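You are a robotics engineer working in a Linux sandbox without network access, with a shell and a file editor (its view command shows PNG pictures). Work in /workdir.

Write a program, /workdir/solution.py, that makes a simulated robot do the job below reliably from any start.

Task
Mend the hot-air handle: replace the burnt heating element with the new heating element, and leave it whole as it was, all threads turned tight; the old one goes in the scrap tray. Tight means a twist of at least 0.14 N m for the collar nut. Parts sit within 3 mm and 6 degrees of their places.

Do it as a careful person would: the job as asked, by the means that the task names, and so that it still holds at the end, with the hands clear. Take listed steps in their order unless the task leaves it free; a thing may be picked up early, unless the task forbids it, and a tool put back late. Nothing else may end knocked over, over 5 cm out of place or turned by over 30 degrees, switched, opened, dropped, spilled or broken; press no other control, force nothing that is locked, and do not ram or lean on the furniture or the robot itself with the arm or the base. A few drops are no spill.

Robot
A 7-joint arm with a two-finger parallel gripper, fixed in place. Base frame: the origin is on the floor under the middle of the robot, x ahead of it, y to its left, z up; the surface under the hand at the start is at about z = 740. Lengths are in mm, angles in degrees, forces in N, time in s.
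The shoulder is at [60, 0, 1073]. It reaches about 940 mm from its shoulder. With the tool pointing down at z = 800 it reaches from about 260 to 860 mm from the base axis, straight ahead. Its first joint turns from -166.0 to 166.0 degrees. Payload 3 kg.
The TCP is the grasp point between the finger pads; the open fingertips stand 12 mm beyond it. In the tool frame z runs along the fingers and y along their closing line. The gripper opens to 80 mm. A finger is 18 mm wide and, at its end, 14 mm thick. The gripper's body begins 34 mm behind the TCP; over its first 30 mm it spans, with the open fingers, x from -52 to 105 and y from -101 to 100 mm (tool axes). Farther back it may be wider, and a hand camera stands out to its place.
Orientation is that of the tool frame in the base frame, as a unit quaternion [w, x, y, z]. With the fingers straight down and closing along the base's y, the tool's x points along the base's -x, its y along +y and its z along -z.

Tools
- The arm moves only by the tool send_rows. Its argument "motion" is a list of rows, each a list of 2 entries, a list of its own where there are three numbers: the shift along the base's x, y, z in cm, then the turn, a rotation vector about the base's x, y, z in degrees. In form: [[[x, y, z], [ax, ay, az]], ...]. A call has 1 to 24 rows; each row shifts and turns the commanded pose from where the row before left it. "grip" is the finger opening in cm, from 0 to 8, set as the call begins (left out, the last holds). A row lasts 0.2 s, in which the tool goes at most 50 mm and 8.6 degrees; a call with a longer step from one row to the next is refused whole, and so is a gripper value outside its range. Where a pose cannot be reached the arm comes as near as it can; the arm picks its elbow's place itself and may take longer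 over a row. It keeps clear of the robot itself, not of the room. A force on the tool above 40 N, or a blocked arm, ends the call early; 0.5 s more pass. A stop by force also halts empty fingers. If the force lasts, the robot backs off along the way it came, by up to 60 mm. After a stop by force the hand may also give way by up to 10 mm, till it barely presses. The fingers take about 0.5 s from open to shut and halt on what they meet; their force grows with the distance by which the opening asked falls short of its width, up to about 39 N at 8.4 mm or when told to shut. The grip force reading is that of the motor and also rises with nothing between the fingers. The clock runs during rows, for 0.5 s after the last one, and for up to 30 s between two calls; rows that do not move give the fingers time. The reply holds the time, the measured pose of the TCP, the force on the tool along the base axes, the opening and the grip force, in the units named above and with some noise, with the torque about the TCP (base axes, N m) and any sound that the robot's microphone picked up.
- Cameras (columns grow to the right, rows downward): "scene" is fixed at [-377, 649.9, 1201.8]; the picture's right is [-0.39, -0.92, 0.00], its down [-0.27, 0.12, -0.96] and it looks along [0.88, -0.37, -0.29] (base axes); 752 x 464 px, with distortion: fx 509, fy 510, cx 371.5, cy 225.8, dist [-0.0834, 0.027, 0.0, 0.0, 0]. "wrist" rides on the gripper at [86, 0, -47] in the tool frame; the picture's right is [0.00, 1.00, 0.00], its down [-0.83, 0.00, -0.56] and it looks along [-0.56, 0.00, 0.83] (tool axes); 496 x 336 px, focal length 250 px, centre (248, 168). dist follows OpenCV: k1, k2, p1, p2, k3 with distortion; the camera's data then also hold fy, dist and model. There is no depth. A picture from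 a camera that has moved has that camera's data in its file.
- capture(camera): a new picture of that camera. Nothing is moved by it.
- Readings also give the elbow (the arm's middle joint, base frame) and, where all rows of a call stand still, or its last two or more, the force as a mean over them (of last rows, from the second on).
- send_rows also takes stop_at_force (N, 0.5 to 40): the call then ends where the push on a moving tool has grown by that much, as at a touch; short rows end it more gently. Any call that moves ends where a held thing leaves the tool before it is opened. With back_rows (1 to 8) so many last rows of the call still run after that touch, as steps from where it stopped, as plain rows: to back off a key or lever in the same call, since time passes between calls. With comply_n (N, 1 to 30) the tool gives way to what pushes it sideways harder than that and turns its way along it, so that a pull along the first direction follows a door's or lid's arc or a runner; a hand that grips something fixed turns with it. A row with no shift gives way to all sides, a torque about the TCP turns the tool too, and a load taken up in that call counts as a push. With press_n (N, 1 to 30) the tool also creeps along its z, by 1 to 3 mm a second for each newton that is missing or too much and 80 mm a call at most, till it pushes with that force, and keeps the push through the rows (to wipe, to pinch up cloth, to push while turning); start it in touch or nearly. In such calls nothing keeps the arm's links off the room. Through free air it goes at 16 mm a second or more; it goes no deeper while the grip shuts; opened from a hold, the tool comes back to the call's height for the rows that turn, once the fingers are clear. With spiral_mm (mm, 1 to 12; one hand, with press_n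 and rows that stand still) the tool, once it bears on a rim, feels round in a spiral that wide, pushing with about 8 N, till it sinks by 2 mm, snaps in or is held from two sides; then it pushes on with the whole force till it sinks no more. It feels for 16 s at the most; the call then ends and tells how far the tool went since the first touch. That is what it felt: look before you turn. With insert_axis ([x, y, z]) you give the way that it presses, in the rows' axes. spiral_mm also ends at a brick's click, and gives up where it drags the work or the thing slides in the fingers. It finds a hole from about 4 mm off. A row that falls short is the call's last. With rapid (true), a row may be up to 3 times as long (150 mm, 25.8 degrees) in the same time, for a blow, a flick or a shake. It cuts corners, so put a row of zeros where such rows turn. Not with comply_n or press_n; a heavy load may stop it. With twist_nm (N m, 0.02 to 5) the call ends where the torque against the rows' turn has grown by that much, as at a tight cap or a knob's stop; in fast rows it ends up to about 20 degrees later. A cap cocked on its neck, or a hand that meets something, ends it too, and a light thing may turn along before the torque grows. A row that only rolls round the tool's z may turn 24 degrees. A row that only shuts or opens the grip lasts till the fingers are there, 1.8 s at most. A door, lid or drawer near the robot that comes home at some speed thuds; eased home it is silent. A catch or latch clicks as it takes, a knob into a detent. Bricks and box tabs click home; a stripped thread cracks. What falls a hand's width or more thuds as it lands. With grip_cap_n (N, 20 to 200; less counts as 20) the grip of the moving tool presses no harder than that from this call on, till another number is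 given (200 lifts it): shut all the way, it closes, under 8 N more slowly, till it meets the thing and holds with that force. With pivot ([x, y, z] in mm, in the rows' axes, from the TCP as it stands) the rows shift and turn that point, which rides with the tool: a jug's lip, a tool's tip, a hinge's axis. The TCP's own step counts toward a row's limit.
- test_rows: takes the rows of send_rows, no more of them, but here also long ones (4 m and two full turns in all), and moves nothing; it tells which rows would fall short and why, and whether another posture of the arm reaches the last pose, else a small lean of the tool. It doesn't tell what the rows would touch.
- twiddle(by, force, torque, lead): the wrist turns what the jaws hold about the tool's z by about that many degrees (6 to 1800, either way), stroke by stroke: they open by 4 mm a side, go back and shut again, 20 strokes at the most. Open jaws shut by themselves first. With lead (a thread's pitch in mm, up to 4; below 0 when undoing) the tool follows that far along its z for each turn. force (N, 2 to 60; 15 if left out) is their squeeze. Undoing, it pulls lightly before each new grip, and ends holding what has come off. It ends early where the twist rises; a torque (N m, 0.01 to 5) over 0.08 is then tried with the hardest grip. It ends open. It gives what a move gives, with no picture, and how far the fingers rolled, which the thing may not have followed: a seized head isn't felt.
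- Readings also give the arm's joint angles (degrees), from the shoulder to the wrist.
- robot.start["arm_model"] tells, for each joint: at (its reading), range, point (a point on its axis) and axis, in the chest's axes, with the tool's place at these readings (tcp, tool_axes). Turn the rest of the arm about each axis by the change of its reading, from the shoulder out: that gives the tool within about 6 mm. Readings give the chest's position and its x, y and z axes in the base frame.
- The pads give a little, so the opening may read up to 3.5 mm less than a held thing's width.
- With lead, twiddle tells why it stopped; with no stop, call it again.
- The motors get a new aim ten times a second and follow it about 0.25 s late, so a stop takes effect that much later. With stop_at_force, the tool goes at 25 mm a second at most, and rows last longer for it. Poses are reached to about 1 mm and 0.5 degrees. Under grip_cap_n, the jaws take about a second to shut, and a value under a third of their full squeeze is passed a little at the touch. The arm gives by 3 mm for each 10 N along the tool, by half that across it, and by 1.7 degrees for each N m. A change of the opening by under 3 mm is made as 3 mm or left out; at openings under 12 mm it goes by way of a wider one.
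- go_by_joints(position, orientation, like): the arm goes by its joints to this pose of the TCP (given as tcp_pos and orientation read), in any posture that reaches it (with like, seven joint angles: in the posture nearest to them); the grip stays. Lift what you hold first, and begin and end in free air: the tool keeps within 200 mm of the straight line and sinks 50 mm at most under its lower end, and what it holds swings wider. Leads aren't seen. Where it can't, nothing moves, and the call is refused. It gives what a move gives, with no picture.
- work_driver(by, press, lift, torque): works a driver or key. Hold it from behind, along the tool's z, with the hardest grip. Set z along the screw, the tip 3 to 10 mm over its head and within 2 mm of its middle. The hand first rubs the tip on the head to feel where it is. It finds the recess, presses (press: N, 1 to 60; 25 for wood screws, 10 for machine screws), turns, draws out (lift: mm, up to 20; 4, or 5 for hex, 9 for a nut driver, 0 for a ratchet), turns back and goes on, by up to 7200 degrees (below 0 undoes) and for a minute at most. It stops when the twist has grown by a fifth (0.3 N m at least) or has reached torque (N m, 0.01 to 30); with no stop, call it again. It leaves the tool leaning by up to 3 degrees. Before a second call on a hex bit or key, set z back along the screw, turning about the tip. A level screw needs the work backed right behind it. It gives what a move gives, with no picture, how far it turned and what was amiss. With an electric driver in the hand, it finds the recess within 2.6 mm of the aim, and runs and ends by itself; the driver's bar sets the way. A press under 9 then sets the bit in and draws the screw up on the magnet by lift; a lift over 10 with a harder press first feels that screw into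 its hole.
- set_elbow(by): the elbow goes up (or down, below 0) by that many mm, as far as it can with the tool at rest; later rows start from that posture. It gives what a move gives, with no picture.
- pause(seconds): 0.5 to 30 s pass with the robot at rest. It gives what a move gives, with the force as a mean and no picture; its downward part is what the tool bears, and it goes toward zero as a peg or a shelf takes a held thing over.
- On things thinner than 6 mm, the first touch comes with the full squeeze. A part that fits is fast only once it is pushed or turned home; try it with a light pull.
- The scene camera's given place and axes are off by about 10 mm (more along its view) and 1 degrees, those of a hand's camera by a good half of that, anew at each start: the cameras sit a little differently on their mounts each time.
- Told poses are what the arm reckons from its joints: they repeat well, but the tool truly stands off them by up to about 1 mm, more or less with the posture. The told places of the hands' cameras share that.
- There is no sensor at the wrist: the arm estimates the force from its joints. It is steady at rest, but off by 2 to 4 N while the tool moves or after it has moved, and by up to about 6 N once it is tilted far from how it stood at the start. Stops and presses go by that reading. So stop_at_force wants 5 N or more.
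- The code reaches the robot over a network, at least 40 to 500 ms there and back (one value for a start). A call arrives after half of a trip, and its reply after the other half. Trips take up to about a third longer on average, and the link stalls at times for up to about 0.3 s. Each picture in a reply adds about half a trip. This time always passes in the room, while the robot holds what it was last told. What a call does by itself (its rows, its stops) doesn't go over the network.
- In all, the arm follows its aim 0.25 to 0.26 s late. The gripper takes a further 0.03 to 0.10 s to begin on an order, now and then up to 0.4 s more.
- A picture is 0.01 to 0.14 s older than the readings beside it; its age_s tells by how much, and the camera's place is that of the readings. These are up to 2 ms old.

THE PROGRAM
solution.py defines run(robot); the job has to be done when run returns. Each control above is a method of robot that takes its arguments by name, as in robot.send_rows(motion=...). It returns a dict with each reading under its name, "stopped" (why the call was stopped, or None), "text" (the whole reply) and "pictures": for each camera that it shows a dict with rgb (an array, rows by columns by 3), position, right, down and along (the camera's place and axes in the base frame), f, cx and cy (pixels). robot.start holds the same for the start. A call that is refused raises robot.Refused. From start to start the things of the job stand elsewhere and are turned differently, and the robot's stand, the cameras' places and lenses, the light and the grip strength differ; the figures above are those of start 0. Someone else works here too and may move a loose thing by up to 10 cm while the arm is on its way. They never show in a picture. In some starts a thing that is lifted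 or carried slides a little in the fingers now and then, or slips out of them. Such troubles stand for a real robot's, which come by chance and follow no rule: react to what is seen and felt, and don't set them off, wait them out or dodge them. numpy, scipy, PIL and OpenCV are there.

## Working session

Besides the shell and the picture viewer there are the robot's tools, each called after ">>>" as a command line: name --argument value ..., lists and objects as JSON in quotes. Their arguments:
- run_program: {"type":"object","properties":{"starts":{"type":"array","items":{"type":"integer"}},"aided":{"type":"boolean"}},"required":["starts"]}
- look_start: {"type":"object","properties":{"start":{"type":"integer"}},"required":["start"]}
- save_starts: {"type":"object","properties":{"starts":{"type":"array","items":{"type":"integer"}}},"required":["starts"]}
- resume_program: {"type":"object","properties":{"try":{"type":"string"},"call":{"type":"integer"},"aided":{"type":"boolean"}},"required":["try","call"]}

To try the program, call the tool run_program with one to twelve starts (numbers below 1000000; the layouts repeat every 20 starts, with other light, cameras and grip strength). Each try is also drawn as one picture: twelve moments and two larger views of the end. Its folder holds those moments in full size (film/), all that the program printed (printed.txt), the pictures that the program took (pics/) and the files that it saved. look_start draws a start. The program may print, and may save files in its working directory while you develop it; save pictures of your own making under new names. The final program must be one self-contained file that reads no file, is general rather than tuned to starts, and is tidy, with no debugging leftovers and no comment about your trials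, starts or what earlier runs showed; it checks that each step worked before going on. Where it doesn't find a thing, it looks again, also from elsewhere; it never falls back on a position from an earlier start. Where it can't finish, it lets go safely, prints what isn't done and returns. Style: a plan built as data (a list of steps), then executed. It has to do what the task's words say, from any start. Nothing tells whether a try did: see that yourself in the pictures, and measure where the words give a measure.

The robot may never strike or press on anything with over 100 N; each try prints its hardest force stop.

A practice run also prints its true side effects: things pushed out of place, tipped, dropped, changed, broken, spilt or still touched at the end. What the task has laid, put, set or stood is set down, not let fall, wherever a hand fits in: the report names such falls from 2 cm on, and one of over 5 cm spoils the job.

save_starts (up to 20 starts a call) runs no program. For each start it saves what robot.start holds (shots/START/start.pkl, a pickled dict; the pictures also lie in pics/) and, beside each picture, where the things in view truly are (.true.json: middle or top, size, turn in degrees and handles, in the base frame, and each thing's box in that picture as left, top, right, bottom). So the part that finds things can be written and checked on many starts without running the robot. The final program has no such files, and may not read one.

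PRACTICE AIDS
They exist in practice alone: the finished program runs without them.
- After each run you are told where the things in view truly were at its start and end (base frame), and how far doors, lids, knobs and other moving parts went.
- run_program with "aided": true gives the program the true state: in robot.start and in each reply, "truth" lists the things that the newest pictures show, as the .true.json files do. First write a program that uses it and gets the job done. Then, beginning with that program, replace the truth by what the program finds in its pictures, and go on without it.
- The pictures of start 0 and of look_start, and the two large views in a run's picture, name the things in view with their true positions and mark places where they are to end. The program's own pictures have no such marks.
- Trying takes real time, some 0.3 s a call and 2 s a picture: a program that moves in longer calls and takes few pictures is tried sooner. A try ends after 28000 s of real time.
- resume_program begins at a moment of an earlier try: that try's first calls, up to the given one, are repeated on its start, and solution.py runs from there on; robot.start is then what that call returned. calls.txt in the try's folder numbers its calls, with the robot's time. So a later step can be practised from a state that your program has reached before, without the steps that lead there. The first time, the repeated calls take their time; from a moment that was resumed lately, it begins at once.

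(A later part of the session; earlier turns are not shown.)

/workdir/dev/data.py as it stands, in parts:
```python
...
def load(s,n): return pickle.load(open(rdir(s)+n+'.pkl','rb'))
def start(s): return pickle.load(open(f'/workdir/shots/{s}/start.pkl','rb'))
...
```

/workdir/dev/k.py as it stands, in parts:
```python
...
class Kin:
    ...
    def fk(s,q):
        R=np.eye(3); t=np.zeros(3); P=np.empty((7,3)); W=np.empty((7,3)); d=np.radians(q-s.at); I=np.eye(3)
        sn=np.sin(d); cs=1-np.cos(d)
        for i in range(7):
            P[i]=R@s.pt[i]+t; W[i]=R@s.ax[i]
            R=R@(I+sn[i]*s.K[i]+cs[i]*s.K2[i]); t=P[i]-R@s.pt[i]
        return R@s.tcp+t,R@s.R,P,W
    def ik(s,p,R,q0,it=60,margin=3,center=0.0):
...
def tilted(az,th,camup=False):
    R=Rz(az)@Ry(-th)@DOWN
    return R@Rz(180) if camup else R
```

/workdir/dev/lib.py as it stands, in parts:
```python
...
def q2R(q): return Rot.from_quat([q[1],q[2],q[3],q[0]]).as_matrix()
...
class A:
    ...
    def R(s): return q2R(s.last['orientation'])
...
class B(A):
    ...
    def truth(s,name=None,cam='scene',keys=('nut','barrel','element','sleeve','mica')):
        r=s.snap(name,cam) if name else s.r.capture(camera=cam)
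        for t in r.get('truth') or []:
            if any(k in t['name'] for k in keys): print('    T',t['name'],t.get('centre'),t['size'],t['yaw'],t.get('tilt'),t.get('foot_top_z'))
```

View /workdir/dev/v.png

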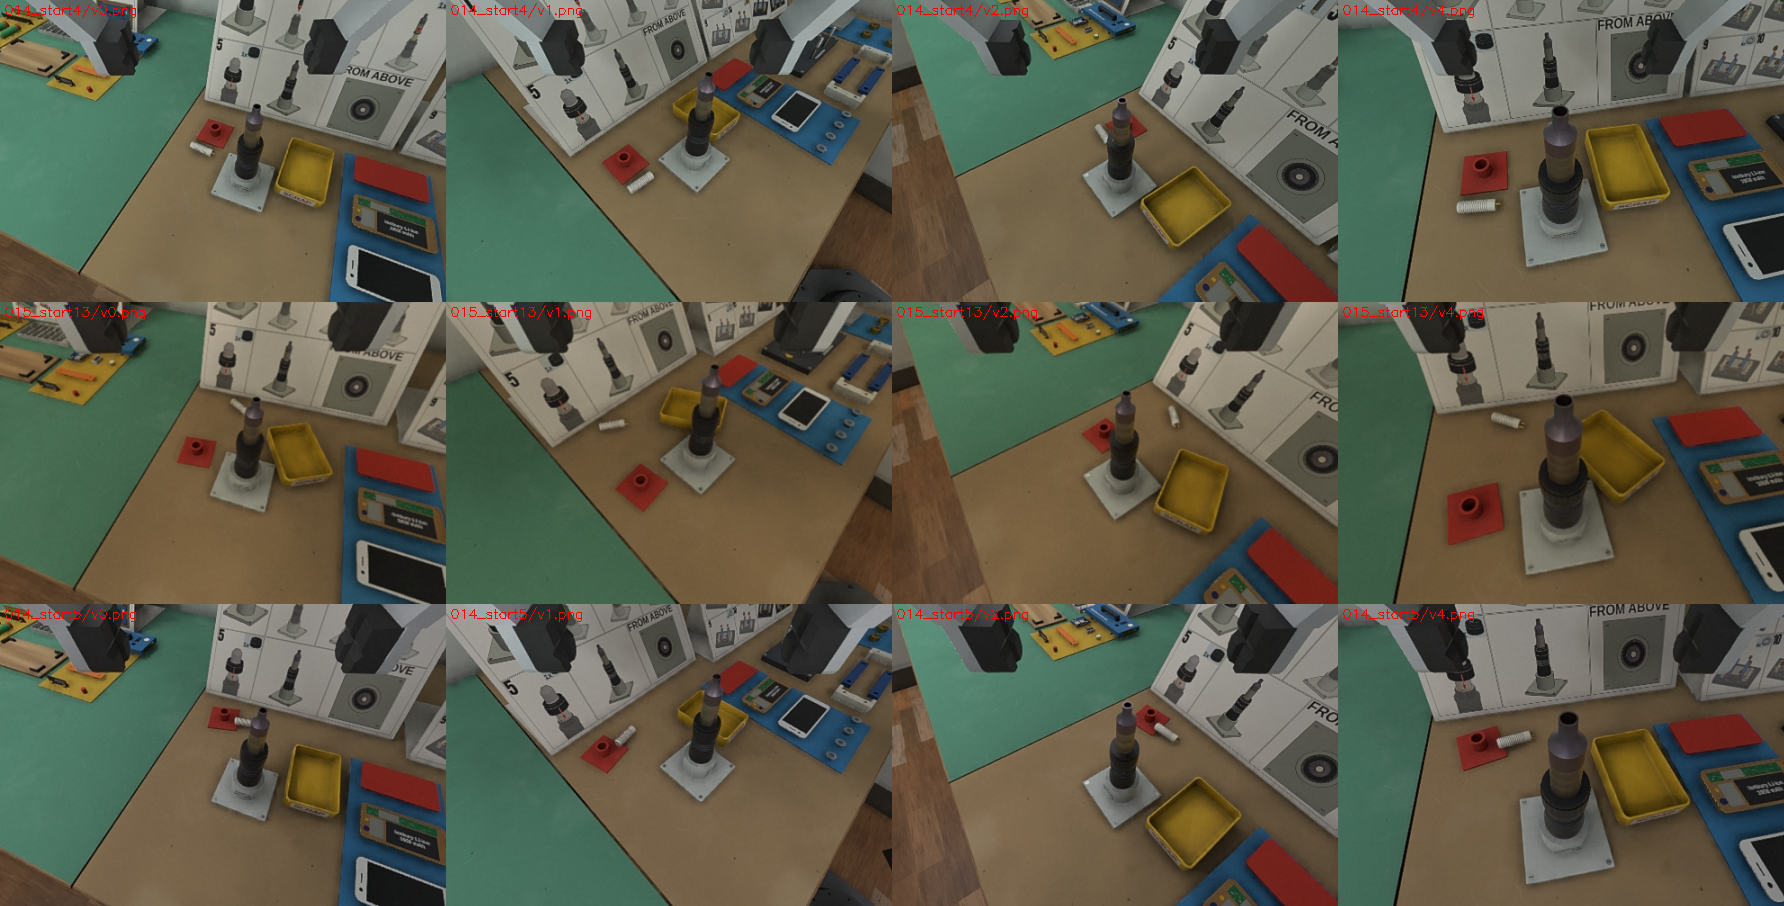

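```bash
cd /workdir/dev; cat > t2.py <<'EOF'
from k import *
st=pickle.load(open('../shots/0/start.pkl','rb')); K=Kin(st)
np.set_printoptions(linewidth=200,suppress=True)
seeds=[[0,15,0,140,q5,q6,q7] for q5,q6,q7 in [(90,60,-150),(150,40,-160),(-150,40,-195),(0,90,-180),(0,-10,0),(-60,10,80),(60,10,-80)]]
seeds+=[[s*40,30,-s*40,130,q5,q6,q7] for s in (1,-1) for q5,q6,q7 in [(130,40,-130),(-130,40,-195),(-80,20,100),(60,10,-80)]]
for r in (454,530,600,691):
    print('r',r)
    for az in (-70,-55,-40,-25,-10,5,20,130,145,160):
        p=np.array([r+60,0,900.]); R=tilted(az,45); sols=[]
        for q0 in seeds:
            q,ok=K.ik(p,R,q0,center=10,it=40)
            if ok:
                m=min((q-K.rng[:,0]).min(),(K.rng[:,1]-q).min()); P=K.fk(q)[2]
                sols.append((round(m),np.round(q).astype(int).tolist(),int(P[3][1])))
        sols.sort(key=lambda s:-s[0])
        print('  ',az,len(sols),*sols[:1])
EOF
python3 t2.py
```

```text
r 454
   -70 2 (27, [105, 72, -78, 147, 52, 34, 55], 316)
   -55 4 (23, [105, 66, -74, 151, 66, 19, 32], 308)
   -40 4 (24, [87, 42, -64, 137, 139, -9, -65], 234)
   -25 3 (22, [95, 46, -73, 144, 142, 7, -78], 249)
   -10 8 (17, [97, 39, -80, 149, 147, 18, -101], 220)
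   5 5 (22, [-100, 47, 82, 152, -140, 28, 93], -250)
   20 11 (25, [2, 0, 0, 149, 135, 18, -149], 2)
   130 13 (53, [-19, 20, 9, 121, 25, 78, -154], -48)
   145 14 (58, [-48, 29, 43, 116, 3, 81, -149], -117)
   160 12 (56, [-47, 33, 46, 112, -7, 87, -153], -122)
r 530
   -70 3 (28, [92, 71, -76, 134, 45, 33, 58], 307)
   -55 6 (33, [91, 66, -72, 139, 58, 19, 36], 300)
   -40 8 (29, [81, 46, -60, 140, 71, -4, 4], 241)
   -25 10 (26, [78, 44, -63, 130, 138, 2, -81], 223)
   -10 13 (20, [77, 37, -67, 134, 144, 13, -104], 193)
   5 10 (28, [-85, 47, 74, 139, -135, 26, 91], -239)
   20 12 (37, [24, 11, -22, 137, 126, 19, -137], 27)
   130 12 (65, [-36, 34, 29, 104, 14, 80, -142], -103)
   145 14 (61, [-33, 38, 30, 97, 5, 88, -148], -101)
   160 12 (56, [-36, 43, 39, 92, -8, 95, -153], -111)
r 600
   -70 4 (27, [80, 72, -74, 121, 39, 35, 61], 288)
   -55 3 (32, [80, 67, -71, 127, 50, 20, 41], 284)
   -40 9 (39, [77, 60, -64, 127, 73, 8, 5], 266)
   -25 12 (29, [60, 43, -50, 116, 130, -4, -78], 187)
   -10 14 (25, [58, 36, -51, 120, 139, 7, -105], 158)
   5 11 (32, [48, 28, -43, 123, 132, 15, -118], 109)
   20 12 (46, [43, 25, -42, 126, 118, 26, -120], 87)
   130 12 (57, [-5, 42, -6, 83, 31, 93, -150], -30)
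   145 14 (52, [-5, 47, -3, 74, 21, 100, -157], -28)
   160 12 (47, [-10, 51, 9, 67, 6, 106, -162], -39)
r 691
   -70 5 (26, [65, 73, -71, 101, 32, 40, 67], 248)
   -55 5 (30, [66, 69, -68, 108, 39, 25, 49], 249)
   -40 5 (40, [61, 59, -59, 113, 44, 8, 27], 223)
   -25 12 (32, [52, 50, -46, 109, 77, -1, -24], 184)
   -10 15 (31, [35, 41, -29, 101, 119, -2, -90], 116)
   5 12 (47, [38, 38, -36, 107, 115, 14, -98], 114)
   20 12 (56, [37, 37, -39, 110, 108, 28, -105], 103)
   130 12 (24, [-17, 74, 24, 30, 9, 110, -132], -59)
   145 0
   160 0
```

```bash
cd /workdir && ls && ls dev runs && cat dev/lib.py && cat dev/kin.py && cat dev/data.py && cat dev/mont.py
```

```text
dev
pics
runs
shots
solution.py
start0
dev:
data.py
e1.py
e2.py
e3.py
e4.py
e5.py
e6.py
e7.py
e8.py
e9.py
k.py
kin.py
lib.py
m0.png
m1.png
m2.png
m3.png
mont.py
s10.png
s15.png
s2.png
t1.py
t2.py
v.png

runs:
002_start1
003_start0
004_start0
005_start0
006_start0
007_start0
008_start0
009_start0
010_start0
011_start0
012_start0
013_start0
014_start0
014_start1
014_start2
014_start3
014_start4
014_start5
014_start6
014_start7
014_start8
014_start9
015_start10
015_start11
015_start12
015_start13
015_start14
015_start15
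015_start16
015_start17
015_start18
015_start19
import numpy as np, cv2, pickle
from scipy.spatial.transform import Rotation as Rot

def q2R(q): return Rot.from_quat([q[1],q[2],q[3],q[0]]).as_matrix()
def R2q(R):
    q=Rot.from_matrix(R).as_quat(); return [float(q[3]),float(q[0]),float(q[1]),float(q[2])]
def Rz(a): return Rot.from_euler('z',a,degrees=True).as_matrix()
def Ry(a): return Rot.from_euler('y',a,degrees=True).as_matrix()
def Rx(a): return Rot.from_euler('x',a,degrees=True).as_matrix()
DOWN=np.diag([-1.,1,-1])
def down(yaw,pitch=0): return Rz(yaw)@DOWN@Ry(pitch)
CAM=np.array([86.,0,-47]); LOOK=np.array([-0.56,0,0.83]); LOOK/=np.linalg.norm(LOOK)
class A:
    def __init__(s,robot):
        s.r=robot; s.last=robot.start; s.n=0
    @property
    def p(s): return np.array(s.last['tcp_pos'],float)
    @property
    def R(s): return q2R(s.last['orientation'])
    def show(s,tag=''):
        l=s.last
        print(tag,'t',l['t'],'p',l['tcp_pos'],'rv',np.round(Rot.from_matrix(s.R@DOWN.T).as_rotvec(degrees=True),1),'F',l['ft_force'],'T',l['ft_torque'],'w',l['gripper_width'],l['grasp_force'],'q',l['joint angles'],l['stopped'])
    def rows(s,m,**k):
        s.last=s.r.send_rows(motion=[[[float(x)/10 for x in d],[float(x) for x in a]] for d,a in m],**k); return s.last
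    def go(s,p=None,R=None,step=40,rstep=8,hold=1,**k):
        p=s.p if p is None else np.array(p,float); R=s.R if R is None else R
        d=p-s.p; rv=Rot.from_matrix(R@s.R.T).as_rotvec(degrees=True)
        n=max(1,int(np.ceil(max(np.linalg.norm(d)/step,np.linalg.norm(rv)/rstep))))
        m=[(d/n,rv/n)]*n+[((0,0,0),(0,0,0))]*hold
        for i in range(0,len(m),24):
            s.rows(m[i:i+24],**k)
            if s.last['stopped']: break
        return s.last
    def snap(s,name,cam='wrist'):
        r=s.r.capture(camera=cam); pic=r['pictures'][cam]
        pickle.dump(dict(pic=pic,tcp=s.last['tcp_pos'],ori=s.last['orientation'],w=s.last['gripper_width'],truth=r.get('truth')),open(name+'.pkl','wb'))
        cv2.imwrite(name+'.png',pic['rgb'][:,:,::-1]); return r
    def look(s,pt,dist,yaw,pitch=0,**k):
        R=down(yaw,pitch); p=np.array(pt,float)-R@(CAM+LOOK*dist); return s.go(p,R,**k)
Z=np.array([0,0,1.]); O=((0,0,0),(0,0,0))
class B(A):
    """tracks the commanded pose"""
    def __init__(s,robot):
        A.__init__(s,robot); s.sync()
    def sync(s): s.cp=s.p; s.cR=s.R
    def rows(s,m,**k):
        D=np.diff(np.round(np.cumsum([[0]*6]+[list(d)+list(r) for d,r in m],0),1),axis=0).round(1); m=[(x[:3],x[3:]) for x in D]
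        A.rows(s,m,**k)
        for d,r in m: s.cp=s.cp+np.array(d,float); s.cR=Rot.from_rotvec(r,degrees=True).as_matrix()@s.cR
        if s.last['stopped'] or 'press_n' in k or 'comply_n' in k: s.sync()
        return s.last
    def go(s,p=None,R=None,step=40,rstep=8,hold=1,**k):
        p=s.cp if p is None else np.array(p,float); R=s.cR if R is None else R
        d=p-s.cp; rv=Rot.from_matrix(R@s.cR.T).as_rotvec(degrees=True)
        n=max(1,int(np.ceil(max(np.linalg.norm(d)/step,np.linalg.norm(rv)/rstep))))
        m=[(d/n,rv/n)]*n+[O]*hold
        for i in range(0,len(m),24):
            s.rows(m[i:i+24],**k)
            if s.last['stopped']: break
        return s.last
    def fine(s,p,R=None,n=3,tol=0.2):
        R=s.cR if R is None else R
        for i in range(n):
            e=np.array(p)-s.p; rv=Rot.from_matrix(R@s.R.T).as_rotvec(degrees=True)
            if np.linalg.norm(e)<tol and np.linalg.norm(rv)<0.2: break
            s.rows([(e,rv),O])
    def joints(s,p,R,like=None):
        k=dict(like=[float(x) for x in like]) if like is not None else {}
        s.last=s.r.go_by_joints(position=[float(x) for x in p],orientation=R2q(R),**k); s.cp=np.array(p,float); s.cR=R
    def truth(s,name=None,cam='scene',keys=('nut','barrel','element','sleeve','mica')):
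        r=s.snap(name,cam) if name else s.r.capture(camera=cam)
        for t in r.get('truth') or []:
            if any(k in t['name'] for k in keys): print('    T',t['name'],t.get('centre'),t['size'],t['yaw'],t.get('tilt'),t.get('foot_top_z'))
class Kin:
    def __init__(s,start):
        m=start['arm_model']; s.at=np.array(m['at']); s.rng=np.array(m['range'])
        C=np.array(start['chest axes']).T; o=np.array(start['chest position'])
        s.pt=np.array(m['point'])@C.T+o; s.ax=np.array(m['axis'])@C.T; s.ax/=np.linalg.norm(s.ax,axis=1)[:,None]
        s.tcp=C@np.array(m['tcp'])+o; s.R=Rot.from_matrix(C@np.array(m['tool_axes']).T).as_matrix()
        s.K=[np.array([[0,-a[2],a[1]],[a[2],0,-a[0]],[-a[1],a[0],0]]) for a in s.ax]; s.K2=[k@k for k in s.K]
    def fk(s,q):
        R=np.eye(3); t=np.zeros(3); P=np.empty((7,3)); W=np.empty((7,3)); d=np.radians(q-s.at); I=np.eye(3)
        sn=np.sin(d); cs=1-np.cos(d)
        for i in range(7):
            P[i]=R@s.pt[i]+t; W[i]=R@s.ax[i]
            R=R@(I+sn[i]*s.K[i]+cs[i]*s.K2[i]); t=P[i]-R@s.pt[i]
        return R@s.tcp+t,R@s.R,P,W
    def ik(s,p,R,q0,it=60,margin=3,center=0.0):
        q=np.array(q0,float); lo=s.rng[:,0]+margin; hi=s.rng[:,1]-margin
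        for k in range(it):
            tp,tR,P,W=s.fk(q)
            e=np.r_[(p-tp)/300,Rot.from_matrix(R@tR.T).as_rotvec()]
            J=np.vstack([np.cross(W,tp-P).T/300,W.T])
            Jp=J.T@np.linalg.inv(J@J.T+1e-4*np.eye(6))
            g=(np.exp((lo-q)/10)-np.exp((q-hi)/10))*center*(k<it-12)
            dq=np.degrees(Jp@e)+(np.eye(7)-Jp@J)@g
            m=np.abs(dq).max()
            q=np.clip(q+dq*min(1,15/max(m,1e-9)),lo,hi)
            if m<0.02: break
        tp,tR,P,W=s.fk(q)
        ok=np.linalg.norm(p-tp)<1 and Rot.from_matrix(R@tR.T).magnitude()<0.01
        return q,ok
def tilted(az,th,camup=False):
    R=Rz(az)@Ry(-th)@DOWN
    return R@Rz(180) if camup else R
import pickle,glob,numpy as np
def rdir(s): return f'/workdir/runs/{"014" if s<10 else "015"}_start{s}/'
def load(s,n): return pickle.load(open(rdir(s)+n+'.pkl','rb'))
def start(s): return pickle.load(open(f'/workdir/shots/{s}/start.pkl','rb'))
def truth(s):
    T={}
    for n in ['v0','v1','v2','v3','v4','v5','s5','v6']:
        for t in load(s,n)['truth']:
            k=t['name']
            if k=='parts mat' and t['size'][0]<100: k='mat'
            T[k]=t
    return T
import sys,cv2,numpy as np
# mont.py out cols scale rot files...
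out,cols,sc,rot=sys.argv[1],int(sys.argv[2]),float(sys.argv[3]),int(sys.argv[4])
ims=[]
for f in sys.argv[5:]:
    crop=None
    if '@' in f: f,c=f.split('@'); crop=list(map(int,c.split(',')))
    im=cv2.imread(f)
    if crop: im=im[crop[1]:crop[3],crop[0]:crop[2]]
    if rot: im=im[::-1,::-1]
    im=cv2.resize(im,None,fx=sc,fy=sc,interpolation=cv2.INTER_CUBIC if sc>1 else cv2.INTER_AREA)
    cv2.putText(im,'/'.join(f.split('/')[-2:])[-28:],(4,14),0,.45,(0,0,255),1)
    ims.append(im)
h=max(i.shape[0] for i in ims); w=max(i.shape[1] for i in ims)
ims=[cv2.copyMakeBorder(i,0,h-i.shape[0],0,w-i.shape[1],0) for i in ims]
while len(ims)%cols: ims.append(ims[0]*0)
cv2.imwrite(out,np.vstack([np.hstack(ims[i:i+cols]) for i in range(0,len(ims),cols)]))
```

View /workdir/start0/pics/000_scene.png

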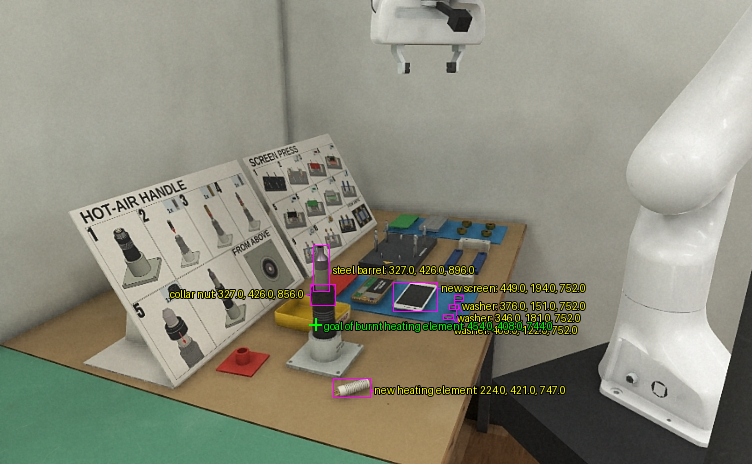

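```bash
cd /workdir && cat dev/e9.py && python dev/mont.py dev/m0.png 3 1 1 runs/014_start4/v{0,1,2,3,4,5,6}.png runs/014_start5/v{0,6}.png
```

```text
def run(robot):
    a=B(robot); K=Kin(robot.start)
    T={t['name']:t for t in robot.start['truth']}
    b=T['steel barrel']; H=np.array(b['centre'][:2]+[740.]); uy=b['yaw']+90
    rad=np.degrees(np.arctan2(H[1],H[0]-60)); uy=rad+(uy-rad+180)%360-180
    u=Rz(uy)[:,0]; v=Rz(uy)[:,1]
    a.go(H+Z*330-u*110,down(rad)); a.snap('v0')
    a.go(H+Z*310-u*60+v*130,down(uy-45)); a.snap('v1')
    a.go(H+Z*310-u*60-v*70,down(uy+55)); a.snap('v2')
    a.go(H+Z*235,down(uy+70)); a.snap('v3')
    a.go(H+Z*235,down(uy-10)); a.snap('v4')
    a.go(H+Z*235,down(uy-75)); a.snap('v5'); a.snap('s5','scene')
    a.go(H+Z*330-u*60,down(uy))
    R=tilted(rad+60,60); p=H+Z*140-R[:,2]*90
    q,ok=K.ik(p+Z*150,R,[rad-10,13,0,146,92,59,-156],center=10); a.joints(p+Z*150,R,q)
    a.go(p,R,grip=5.5); a.snap('v6'); a.show()
    a.go(p+Z*100)
```

View /workdir/dev/m0.png

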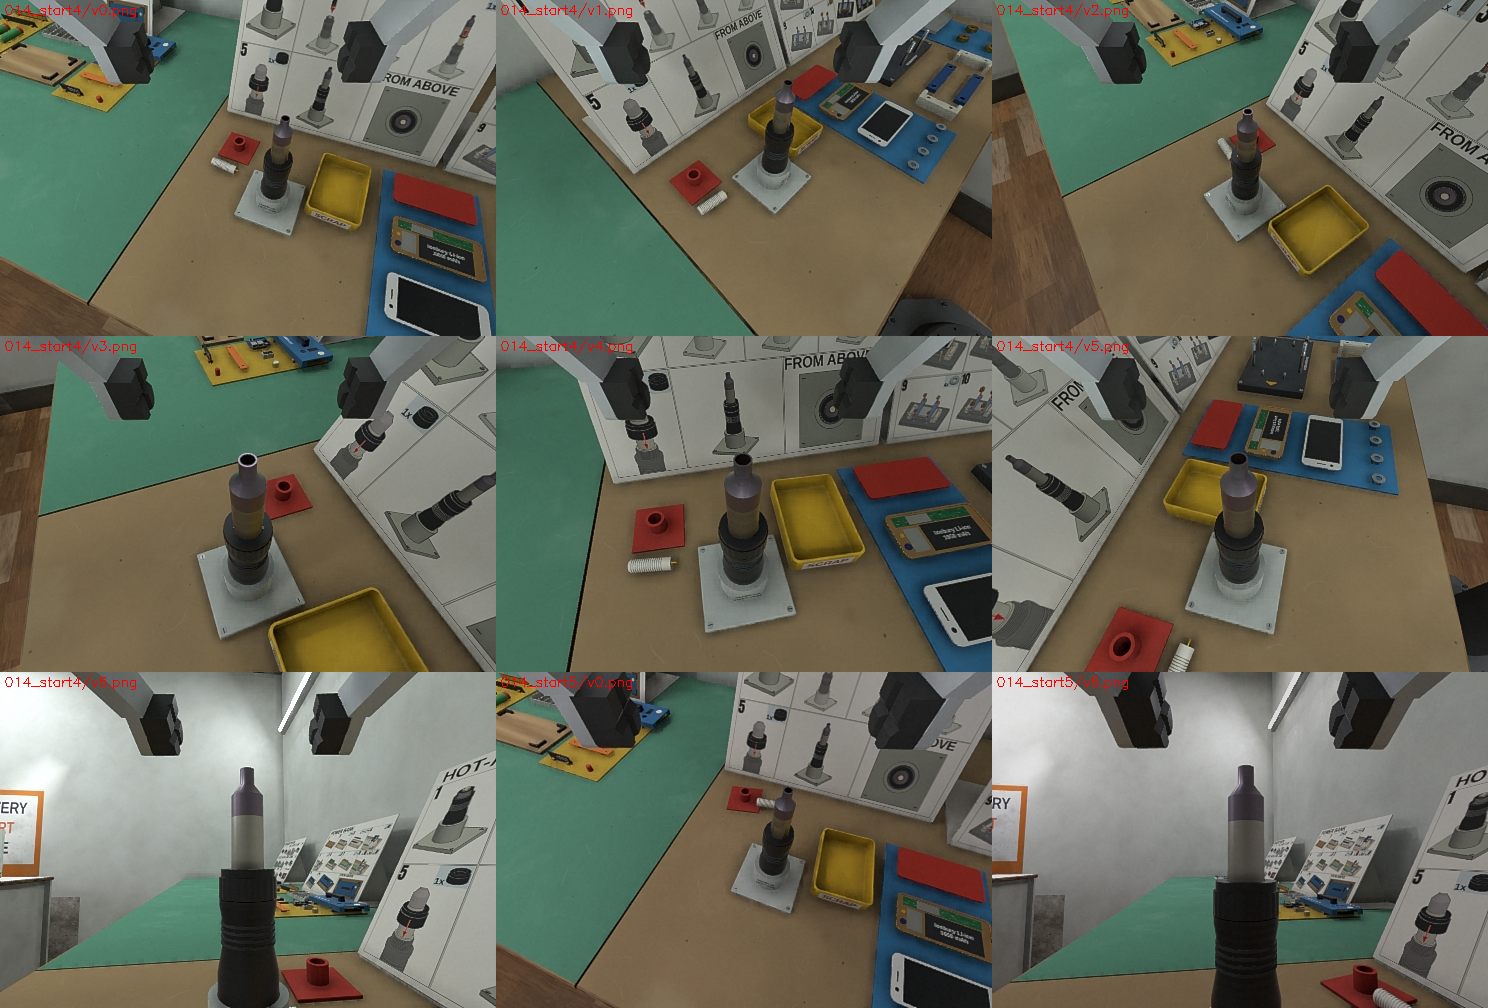

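```bash
cd /workdir && cat > dev/t3.py <<'E'
import sys; sys.path.insert(0,'/workdir/dev')
from lib import *; from data import *
for s in range(20):
    d=load(s,'v0'); p=d['pic']; R=q2R(d['ori'])
    print(s,p['rgb'].shape,round(p['f'],1),p['cx'],p['cy'],p.get('dist'),np.round(R.T@(np.array(p['position'])-d['tcp']),1),np.round(R.T@p['along'],3),np.round(R.T@p['right'],3), start(s)['tcp_pos'],start(s)['chest position'])
print(p.keys()); print(start(0).keys())
E
python dev/t3.py; python dev/mont.py dev/m0.png 4 0.8 1 runs/014_start{0..9}/v0.png runs/015_start{10..19}/v0.png
```

```text
0 (336, 496, 3) 250.2 248.0 168.0 None [ 87.   -0.6 -49.2] [-0.561 -0.001  0.828] [-0.001  1.     0.   ] [410.4, 196.1, 1194.5] [-0.3, -0.1, 1073.1]
1 (336, 496, 3) 250.2 248.0 168.0 None [ 87.1  -0.8 -49.2] [-0.563  0.001  0.827] [ 0.     1.    -0.001] [466.4, 278.5, 1171.7] [-0.0, 0.0, 1073.2]
2 (336, 496, 3) 250.2 248.0 168.0 None [ 86.8  -0.6 -49.3] [-0.562  0.001  0.827] [ 0.     1.    -0.001] [386.1, 367.0, 1180.2] [-0.1, -0.1, 1073.2]
3 (336, 496, 3) 250.2 248.0 168.0 None [ 86.4  -0.6 -49.5] [-0.562 -0.001  0.827] [0.001 1.    0.002] [365.3, 109.6, 1155.5] [-0.1, 0.0, 1073.0]
4 (336, 496, 3) 250.2 248.0 168.0 None [ 86.8  -0.2 -49.1] [-0.562 -0.002  0.827] [-0.002  1.     0.001] [13.8, 507.9, 1147.0] [0.1, -0.1, 1073.0]
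5 (336, 496, 3) 250.2 248.0 168.0 None [ 86.7  -0.5 -49.3] [-0.563 -0.002  0.826] [-0.003  1.    -0.   ] [526.7, 161.7, 1191.0] [-0.1, 0.1, 1073.0]
6 (336, 496, 3) 250.2 248.0 168.0 None [ 86.6  -0.6 -49.2] [-0.561  0.001  0.828] [0.003 1.    0.   ] [307.2, 330.7, 1205.8] [0.1, 0.1, 1073.2]
7 (336, 496, 3) 250.2 248.0 168.0 None [ 87.1  -0.4 -49.2] [-0.562 -0.001  0.827] [-0.001  1.    -0.   ] [294.8, 255.9, 1204.7] [0.0, -0.2, 1073.1]
8 (336, 496, 3) 250.2 248.0 168.0 None [ 87.1  -0.7 -49.4] [-0.561 -0.001  0.828] [-0.002  1.     0.   ] [400.4, -219.2, 1175.6] [-0.1, -0.3, 1073.0]
9 (336, 496, 3) 250.2 248.0 168.0 None [ 86.8  -0.5 -49.3] [-0.562 -0.002  0.827] [-0.001  1.     0.001] [38.0, 516.8, 1127.3] [0.1, 0.0, 1073.1]
10 (336, 496, 3) 250.2 248.0 168.0 None [ 86.8  -0.6 -49.4] [-0.562  0.001  0.827] [-0.     1.    -0.001] [391.1, 170.9, 1134.9] [-0.1, -0.0, 1073.1]
11 (336, 496, 3) 250.2 248.0 168.0 None [ 86.8  -0.7 -49.3] [-0.562 -0.001  0.827] [-0.     1.     0.001] [186.6, 467.2, 1151.8] [0.1, -0.1, 1073.2]
12 (336, 496, 3) 250.2 248.0 168.0 None [ 87.   -0.1 -49. ] [-0.562 -0.001  0.827] [-0.001  1.     0.001] [4.7, 485.0, 1109.8] [-0.1, -0.2, 1073.1]
13 (336, 496, 3) 250.2 248.0 168.0 None [ 86.9  -0.7 -49.1] [-0.563  0.001  0.826] [ 0.     1.    -0.001] [237.4, 298.6, 1215.1] [0.2, 0.1, 1073.1]
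14 (336, 496, 3) 250.2 248.0 168.0 None [ 86.7  -0.2 -49. ] [-0.563 -0.004  0.826] [-0.002  1.     0.004] [400.1, 93.8, 1164.1] [0.0, -0.1, 1073.0]
15 (336, 496, 3) 250.2 248.0 168.0 None [ 86.9  -0.4 -49.3] [-0.564  0.003  0.826] [ 0.002  1.    -0.002] [413.0, -289.5, 1134.1] [0.1, 0.1, 1073.0]
16 (336, 496, 3) 250.2 248.0 168.0 None [ 86.8  -0.5 -49. ] [-0.562  0.001  0.827] [0.002 1.    0.   ] [456.0, -245.0, 1141.7] [-0.0, -0.0, 1073.0]
17 (336, 496, 3) 250.2 248.0 168.0 None [ 86.6  -0.4 -49.6] [-0.561 -0.     0.828] [-0.002  1.    -0.001] [443.8, 306.9, 1196.3] [0.1, 0.0, 1073.1]
18 (336, 496, 3) 250.2 248.0 168.0 None [ 86.5  -0.1 -49.1] [-0.563 -0.     0.826] [-0.  1.  0.] [127.9, 371.4, 1187.0] [-0.1, 0.0, 1073.0]
19 (336, 496, 3) 250.2 248.0 168.0 None [ 86.9  -0.4 -49.1] [-0.563 -0.     0.827] [-0.001  1.    -0.   ] [159.6, 382.2, 1138.3] [-0.0, 0.1, 1072.9]
dict_keys(['position', 'right', 'down', 'along', 'f', 'cx', 'cy', 'age_s', 'rgb'])
dict_keys(['stopped', 'text', 't', 'tcp_pos', 'orientation', 'ft_force', 'ft_torque', 'gripper_width', 'grasp_force', 'joint angles', 'elbow', 'chest position', 'chest axes', 'pictures', 'arm_model'])
```

View /workdir/dev/m0.png

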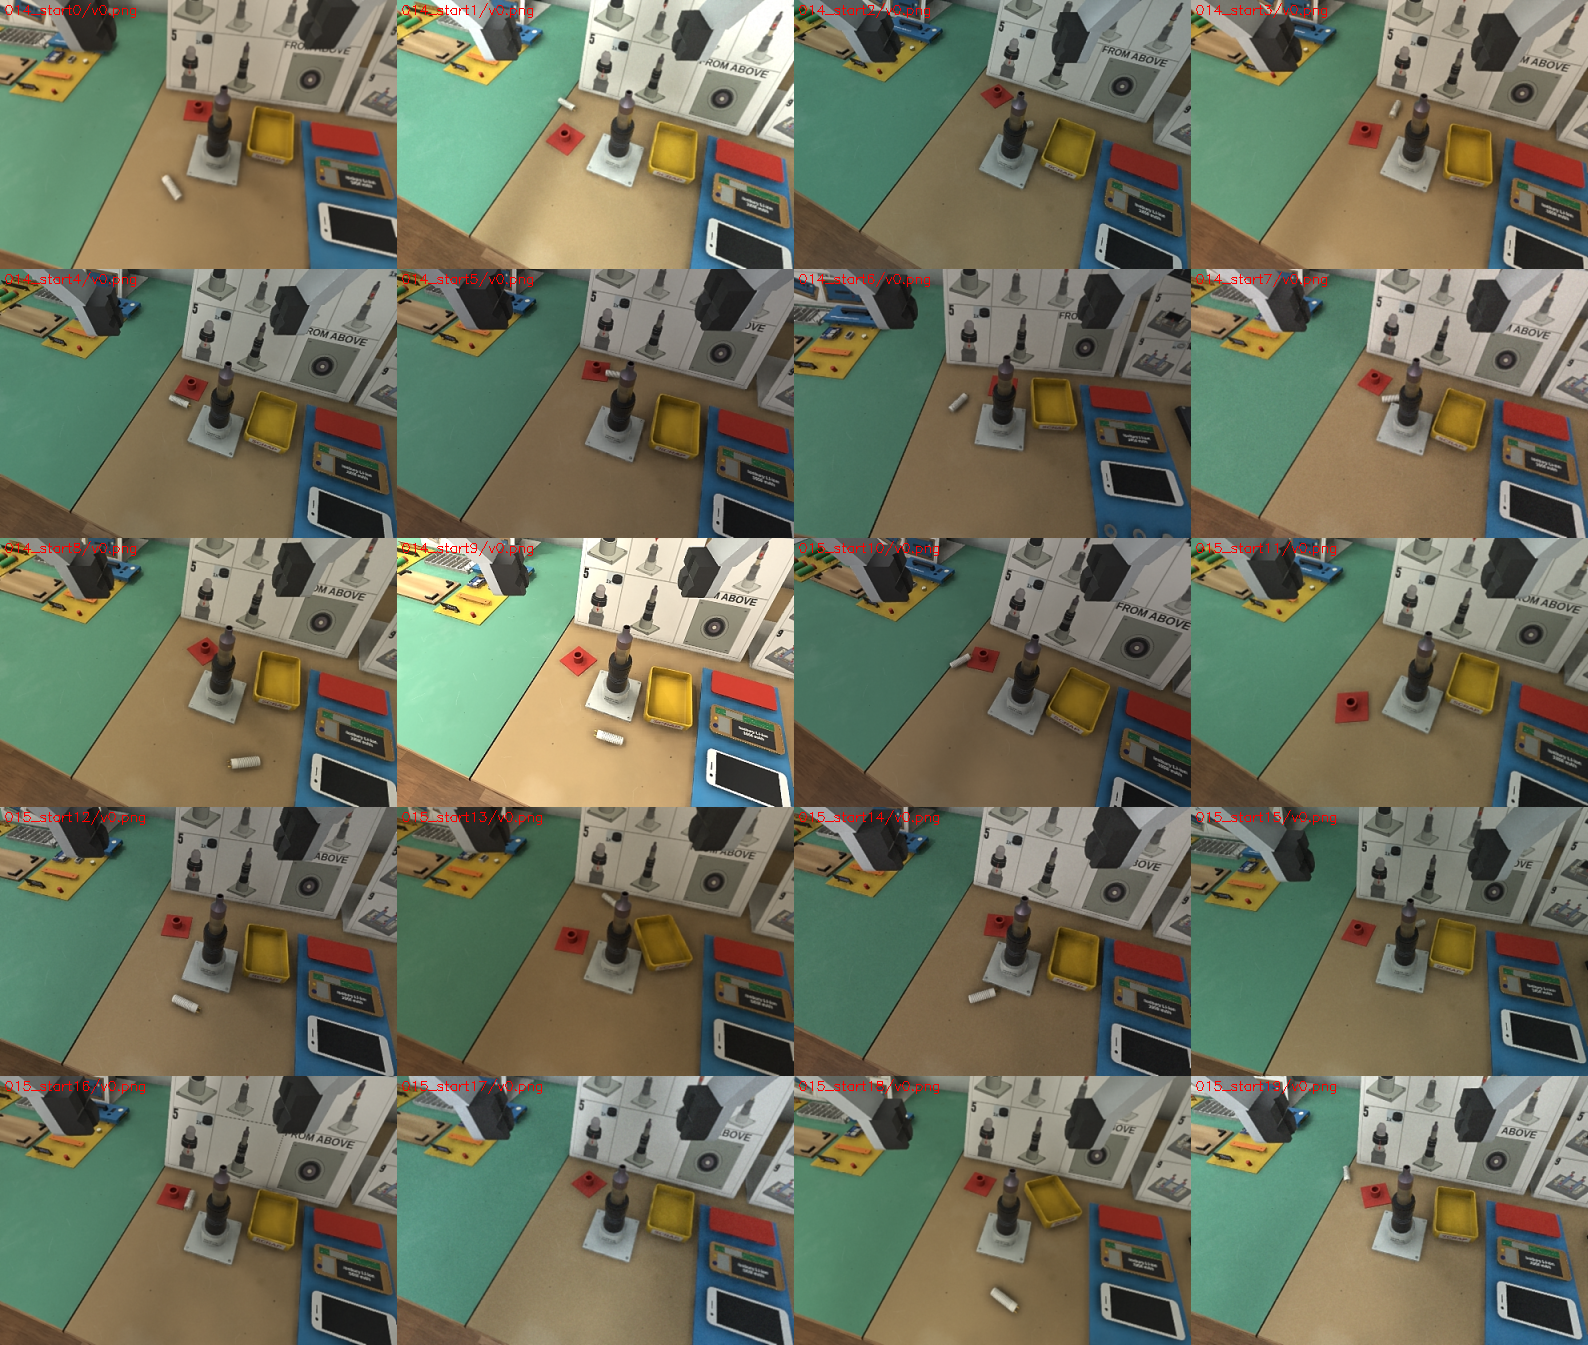

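```bash
cd /workdir && python dev/mont.py dev/m0.png 4 3.2 1 runs/014_start9/v4.png@180,30,310,235 runs/014_start9/v3.png@180,30,310,235 runs/014_start5/v5.png@180,30,310,235 runs/014_start9/v6.png@190,0,310,250; cat > dev/t3.py <<'E'
import sys; sys.path.insert(0,'/workdir/dev')
from lib import *; from data import *
for s in range(20):
    T=truth(s); b=T['steel barrel']; e=T['new heating element']
    print(s,b['centre'],b['size'],b['yaw'],'|',e['centre'],e['size'],e['yaw'],e.get('tilt'),'|',[ (k,T[k]['yaw']) for k in T if 'burnt' in k or 'nut' in k and 'collar' in k])
print(T.keys())
E
python dev/t3.py
```

```text
0 [327.0, 426.0, 896.0] [27.0, 27.0, 76.0] -45.0 | [224.0, 421.0, 747.0] [15.0, 15.0, 55.0] 5.0 90 | [('collar nut', -45.0)]
1 [256.0, 496.0, 896.0] [27.0, 27.0, 76.0] -45.0 | [206.0, 676.0, 747.0] [15.0, 15.0, 55.0] -149.0 90 | [('collar nut', -45.0)]
2 [256.0, 567.0, 896.0] [27.0, 27.0, 76.0] -45.0 | [314.0, 636.0, 747.0] [15.0, 15.0, 55.0] 89.0 90 | [('collar nut', -45.0)]
3 [256.0, 496.0, 896.0] [27.0, 27.0, 76.0] -45.0 | [277.0, 635.0, 747.0] [15.0, 15.0, 55.0] 138.0 90 | [('collar nut', -45.0)]
4 [326.0, 638.0, 896.0] [27.0, 27.0, 76.0] -45.0 | [280.0, 733.0, 748.0] [15.0, 15.0, 55.0] 39.0 90 | [('collar nut', -45.0)]
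5 [291.0, 532.0, 896.0] [27.0, 27.0, 76.0] -45.0 | [361.0, 666.0, 749.0] [15.0, 15.0, 55.0] -121.0 84 | [('collar nut', -45.0)]
6 [532.0, 70.0, 896.0] [27.0, 27.0, 76.0] -90.0 | [577.0, 171.0, 747.0] [15.0, 15.0, 55.0] -119.0 90 | [('collar nut', -90.0)]
7 [682.0, 220.0, 896.0] [27.0, 27.0, 76.0] -90.0 | [742.0, 266.0, 748.0] [15.0, 15.0, 55.0] -154.0 90 | [('collar nut', -90.0)]
8 [482.0, 170.0, 896.0] [27.0, 27.0, 76.0] -90.0 | [375.0, 89.0, 747.0] [15.0, 15.0, 55.0] 28.0 90 | [('collar nut', -90.0)]
9 [326.0, 567.0, 896.0] [27.0, 27.0, 76.0] -45.0 | [273.0, 492.0, 747.0] [15.0, 15.0, 55.0] 48.0 90 | [('collar nut', -45.0)]
10 [221.0, 532.0, 896.0] [27.0, 27.0, 76.0] -45.0 | [132.0, 673.0, 750.0] [15.0, 15.0, 55.0] -75.0 95 | [('collar nut', -45.0)]
11 [256.0, 567.0, 896.0] [27.0, 27.0, 76.0] -45.0 | [336.0, 658.0, 747.0] [15.0, 15.0, 55.0] -52.0 90 | [('collar nut', -45.0)]
12 [326.0, 497.0, 896.0] [27.0, 27.0, 76.0] -45.0 | [247.0, 447.0, 747.0] [15.0, 15.0, 55.0] -143.0 90 | [('collar nut', -45.0)]
13 [362.0, 602.0, 896.0] [27.0, 27.0, 76.0] -45.0 | [444.0, 763.0, 747.0] [15.0, 15.0, 55.0] -167.0 90 | [('collar nut', -45.0)]
14 [326.0, 567.0, 896.0] [27.0, 27.0, 76.0] -45.0 | [249.0, 538.0, 747.0] [15.0, 15.0, 55.0] -98.0 90 | [('collar nut', -45.0)]
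15 [170.0, -482.0, 896.0] [27.0, 27.0, 76.0] 180.0 | [166.0, -595.0, 747.0] [15.0, 15.0, 55.0] -52.0 90 | [('collar nut', 180.0)]
16 [532.0, 170.0, 896.0] [27.0, 27.0, 76.0] -90.0 | [598.0, 247.0, 747.0] [15.0, 15.0, 55.0] 94.0 90 | [('collar nut', -90.0)]
17 [362.0, 602.0, 896.0] [27.0, 27.0, 76.0] -45.0 | [421.0, 663.0, 747.0] [15.0, 15.0, 55.0] -33.0 90 | [('collar nut', -45.0)]
18 [362.0, 532.0, 896.0] [27.0, 27.0, 76.0] -45.0 | [296.0, 425.0, 747.0] [15.0, 15.0, 55.0] -156.0 90 | [('collar nut', -45.0)]
19 [362.0, 532.0, 896.0] [27.0, 27.0, 76.0] -45.0 | [329.0, 741.0, 747.0] [15.0, 15.0, 55.0] 162.0 90 | [('collar nut', -45.0)]
dict_keys(['steel barrel', 'new heating element', 'collar nut', 'scrap', 'washer', 'scrap tray', 'mat', 'new screen', 'open smartphone', 'parts mat', 'leaflet', 'red silicone pad', 'end fence'])
```

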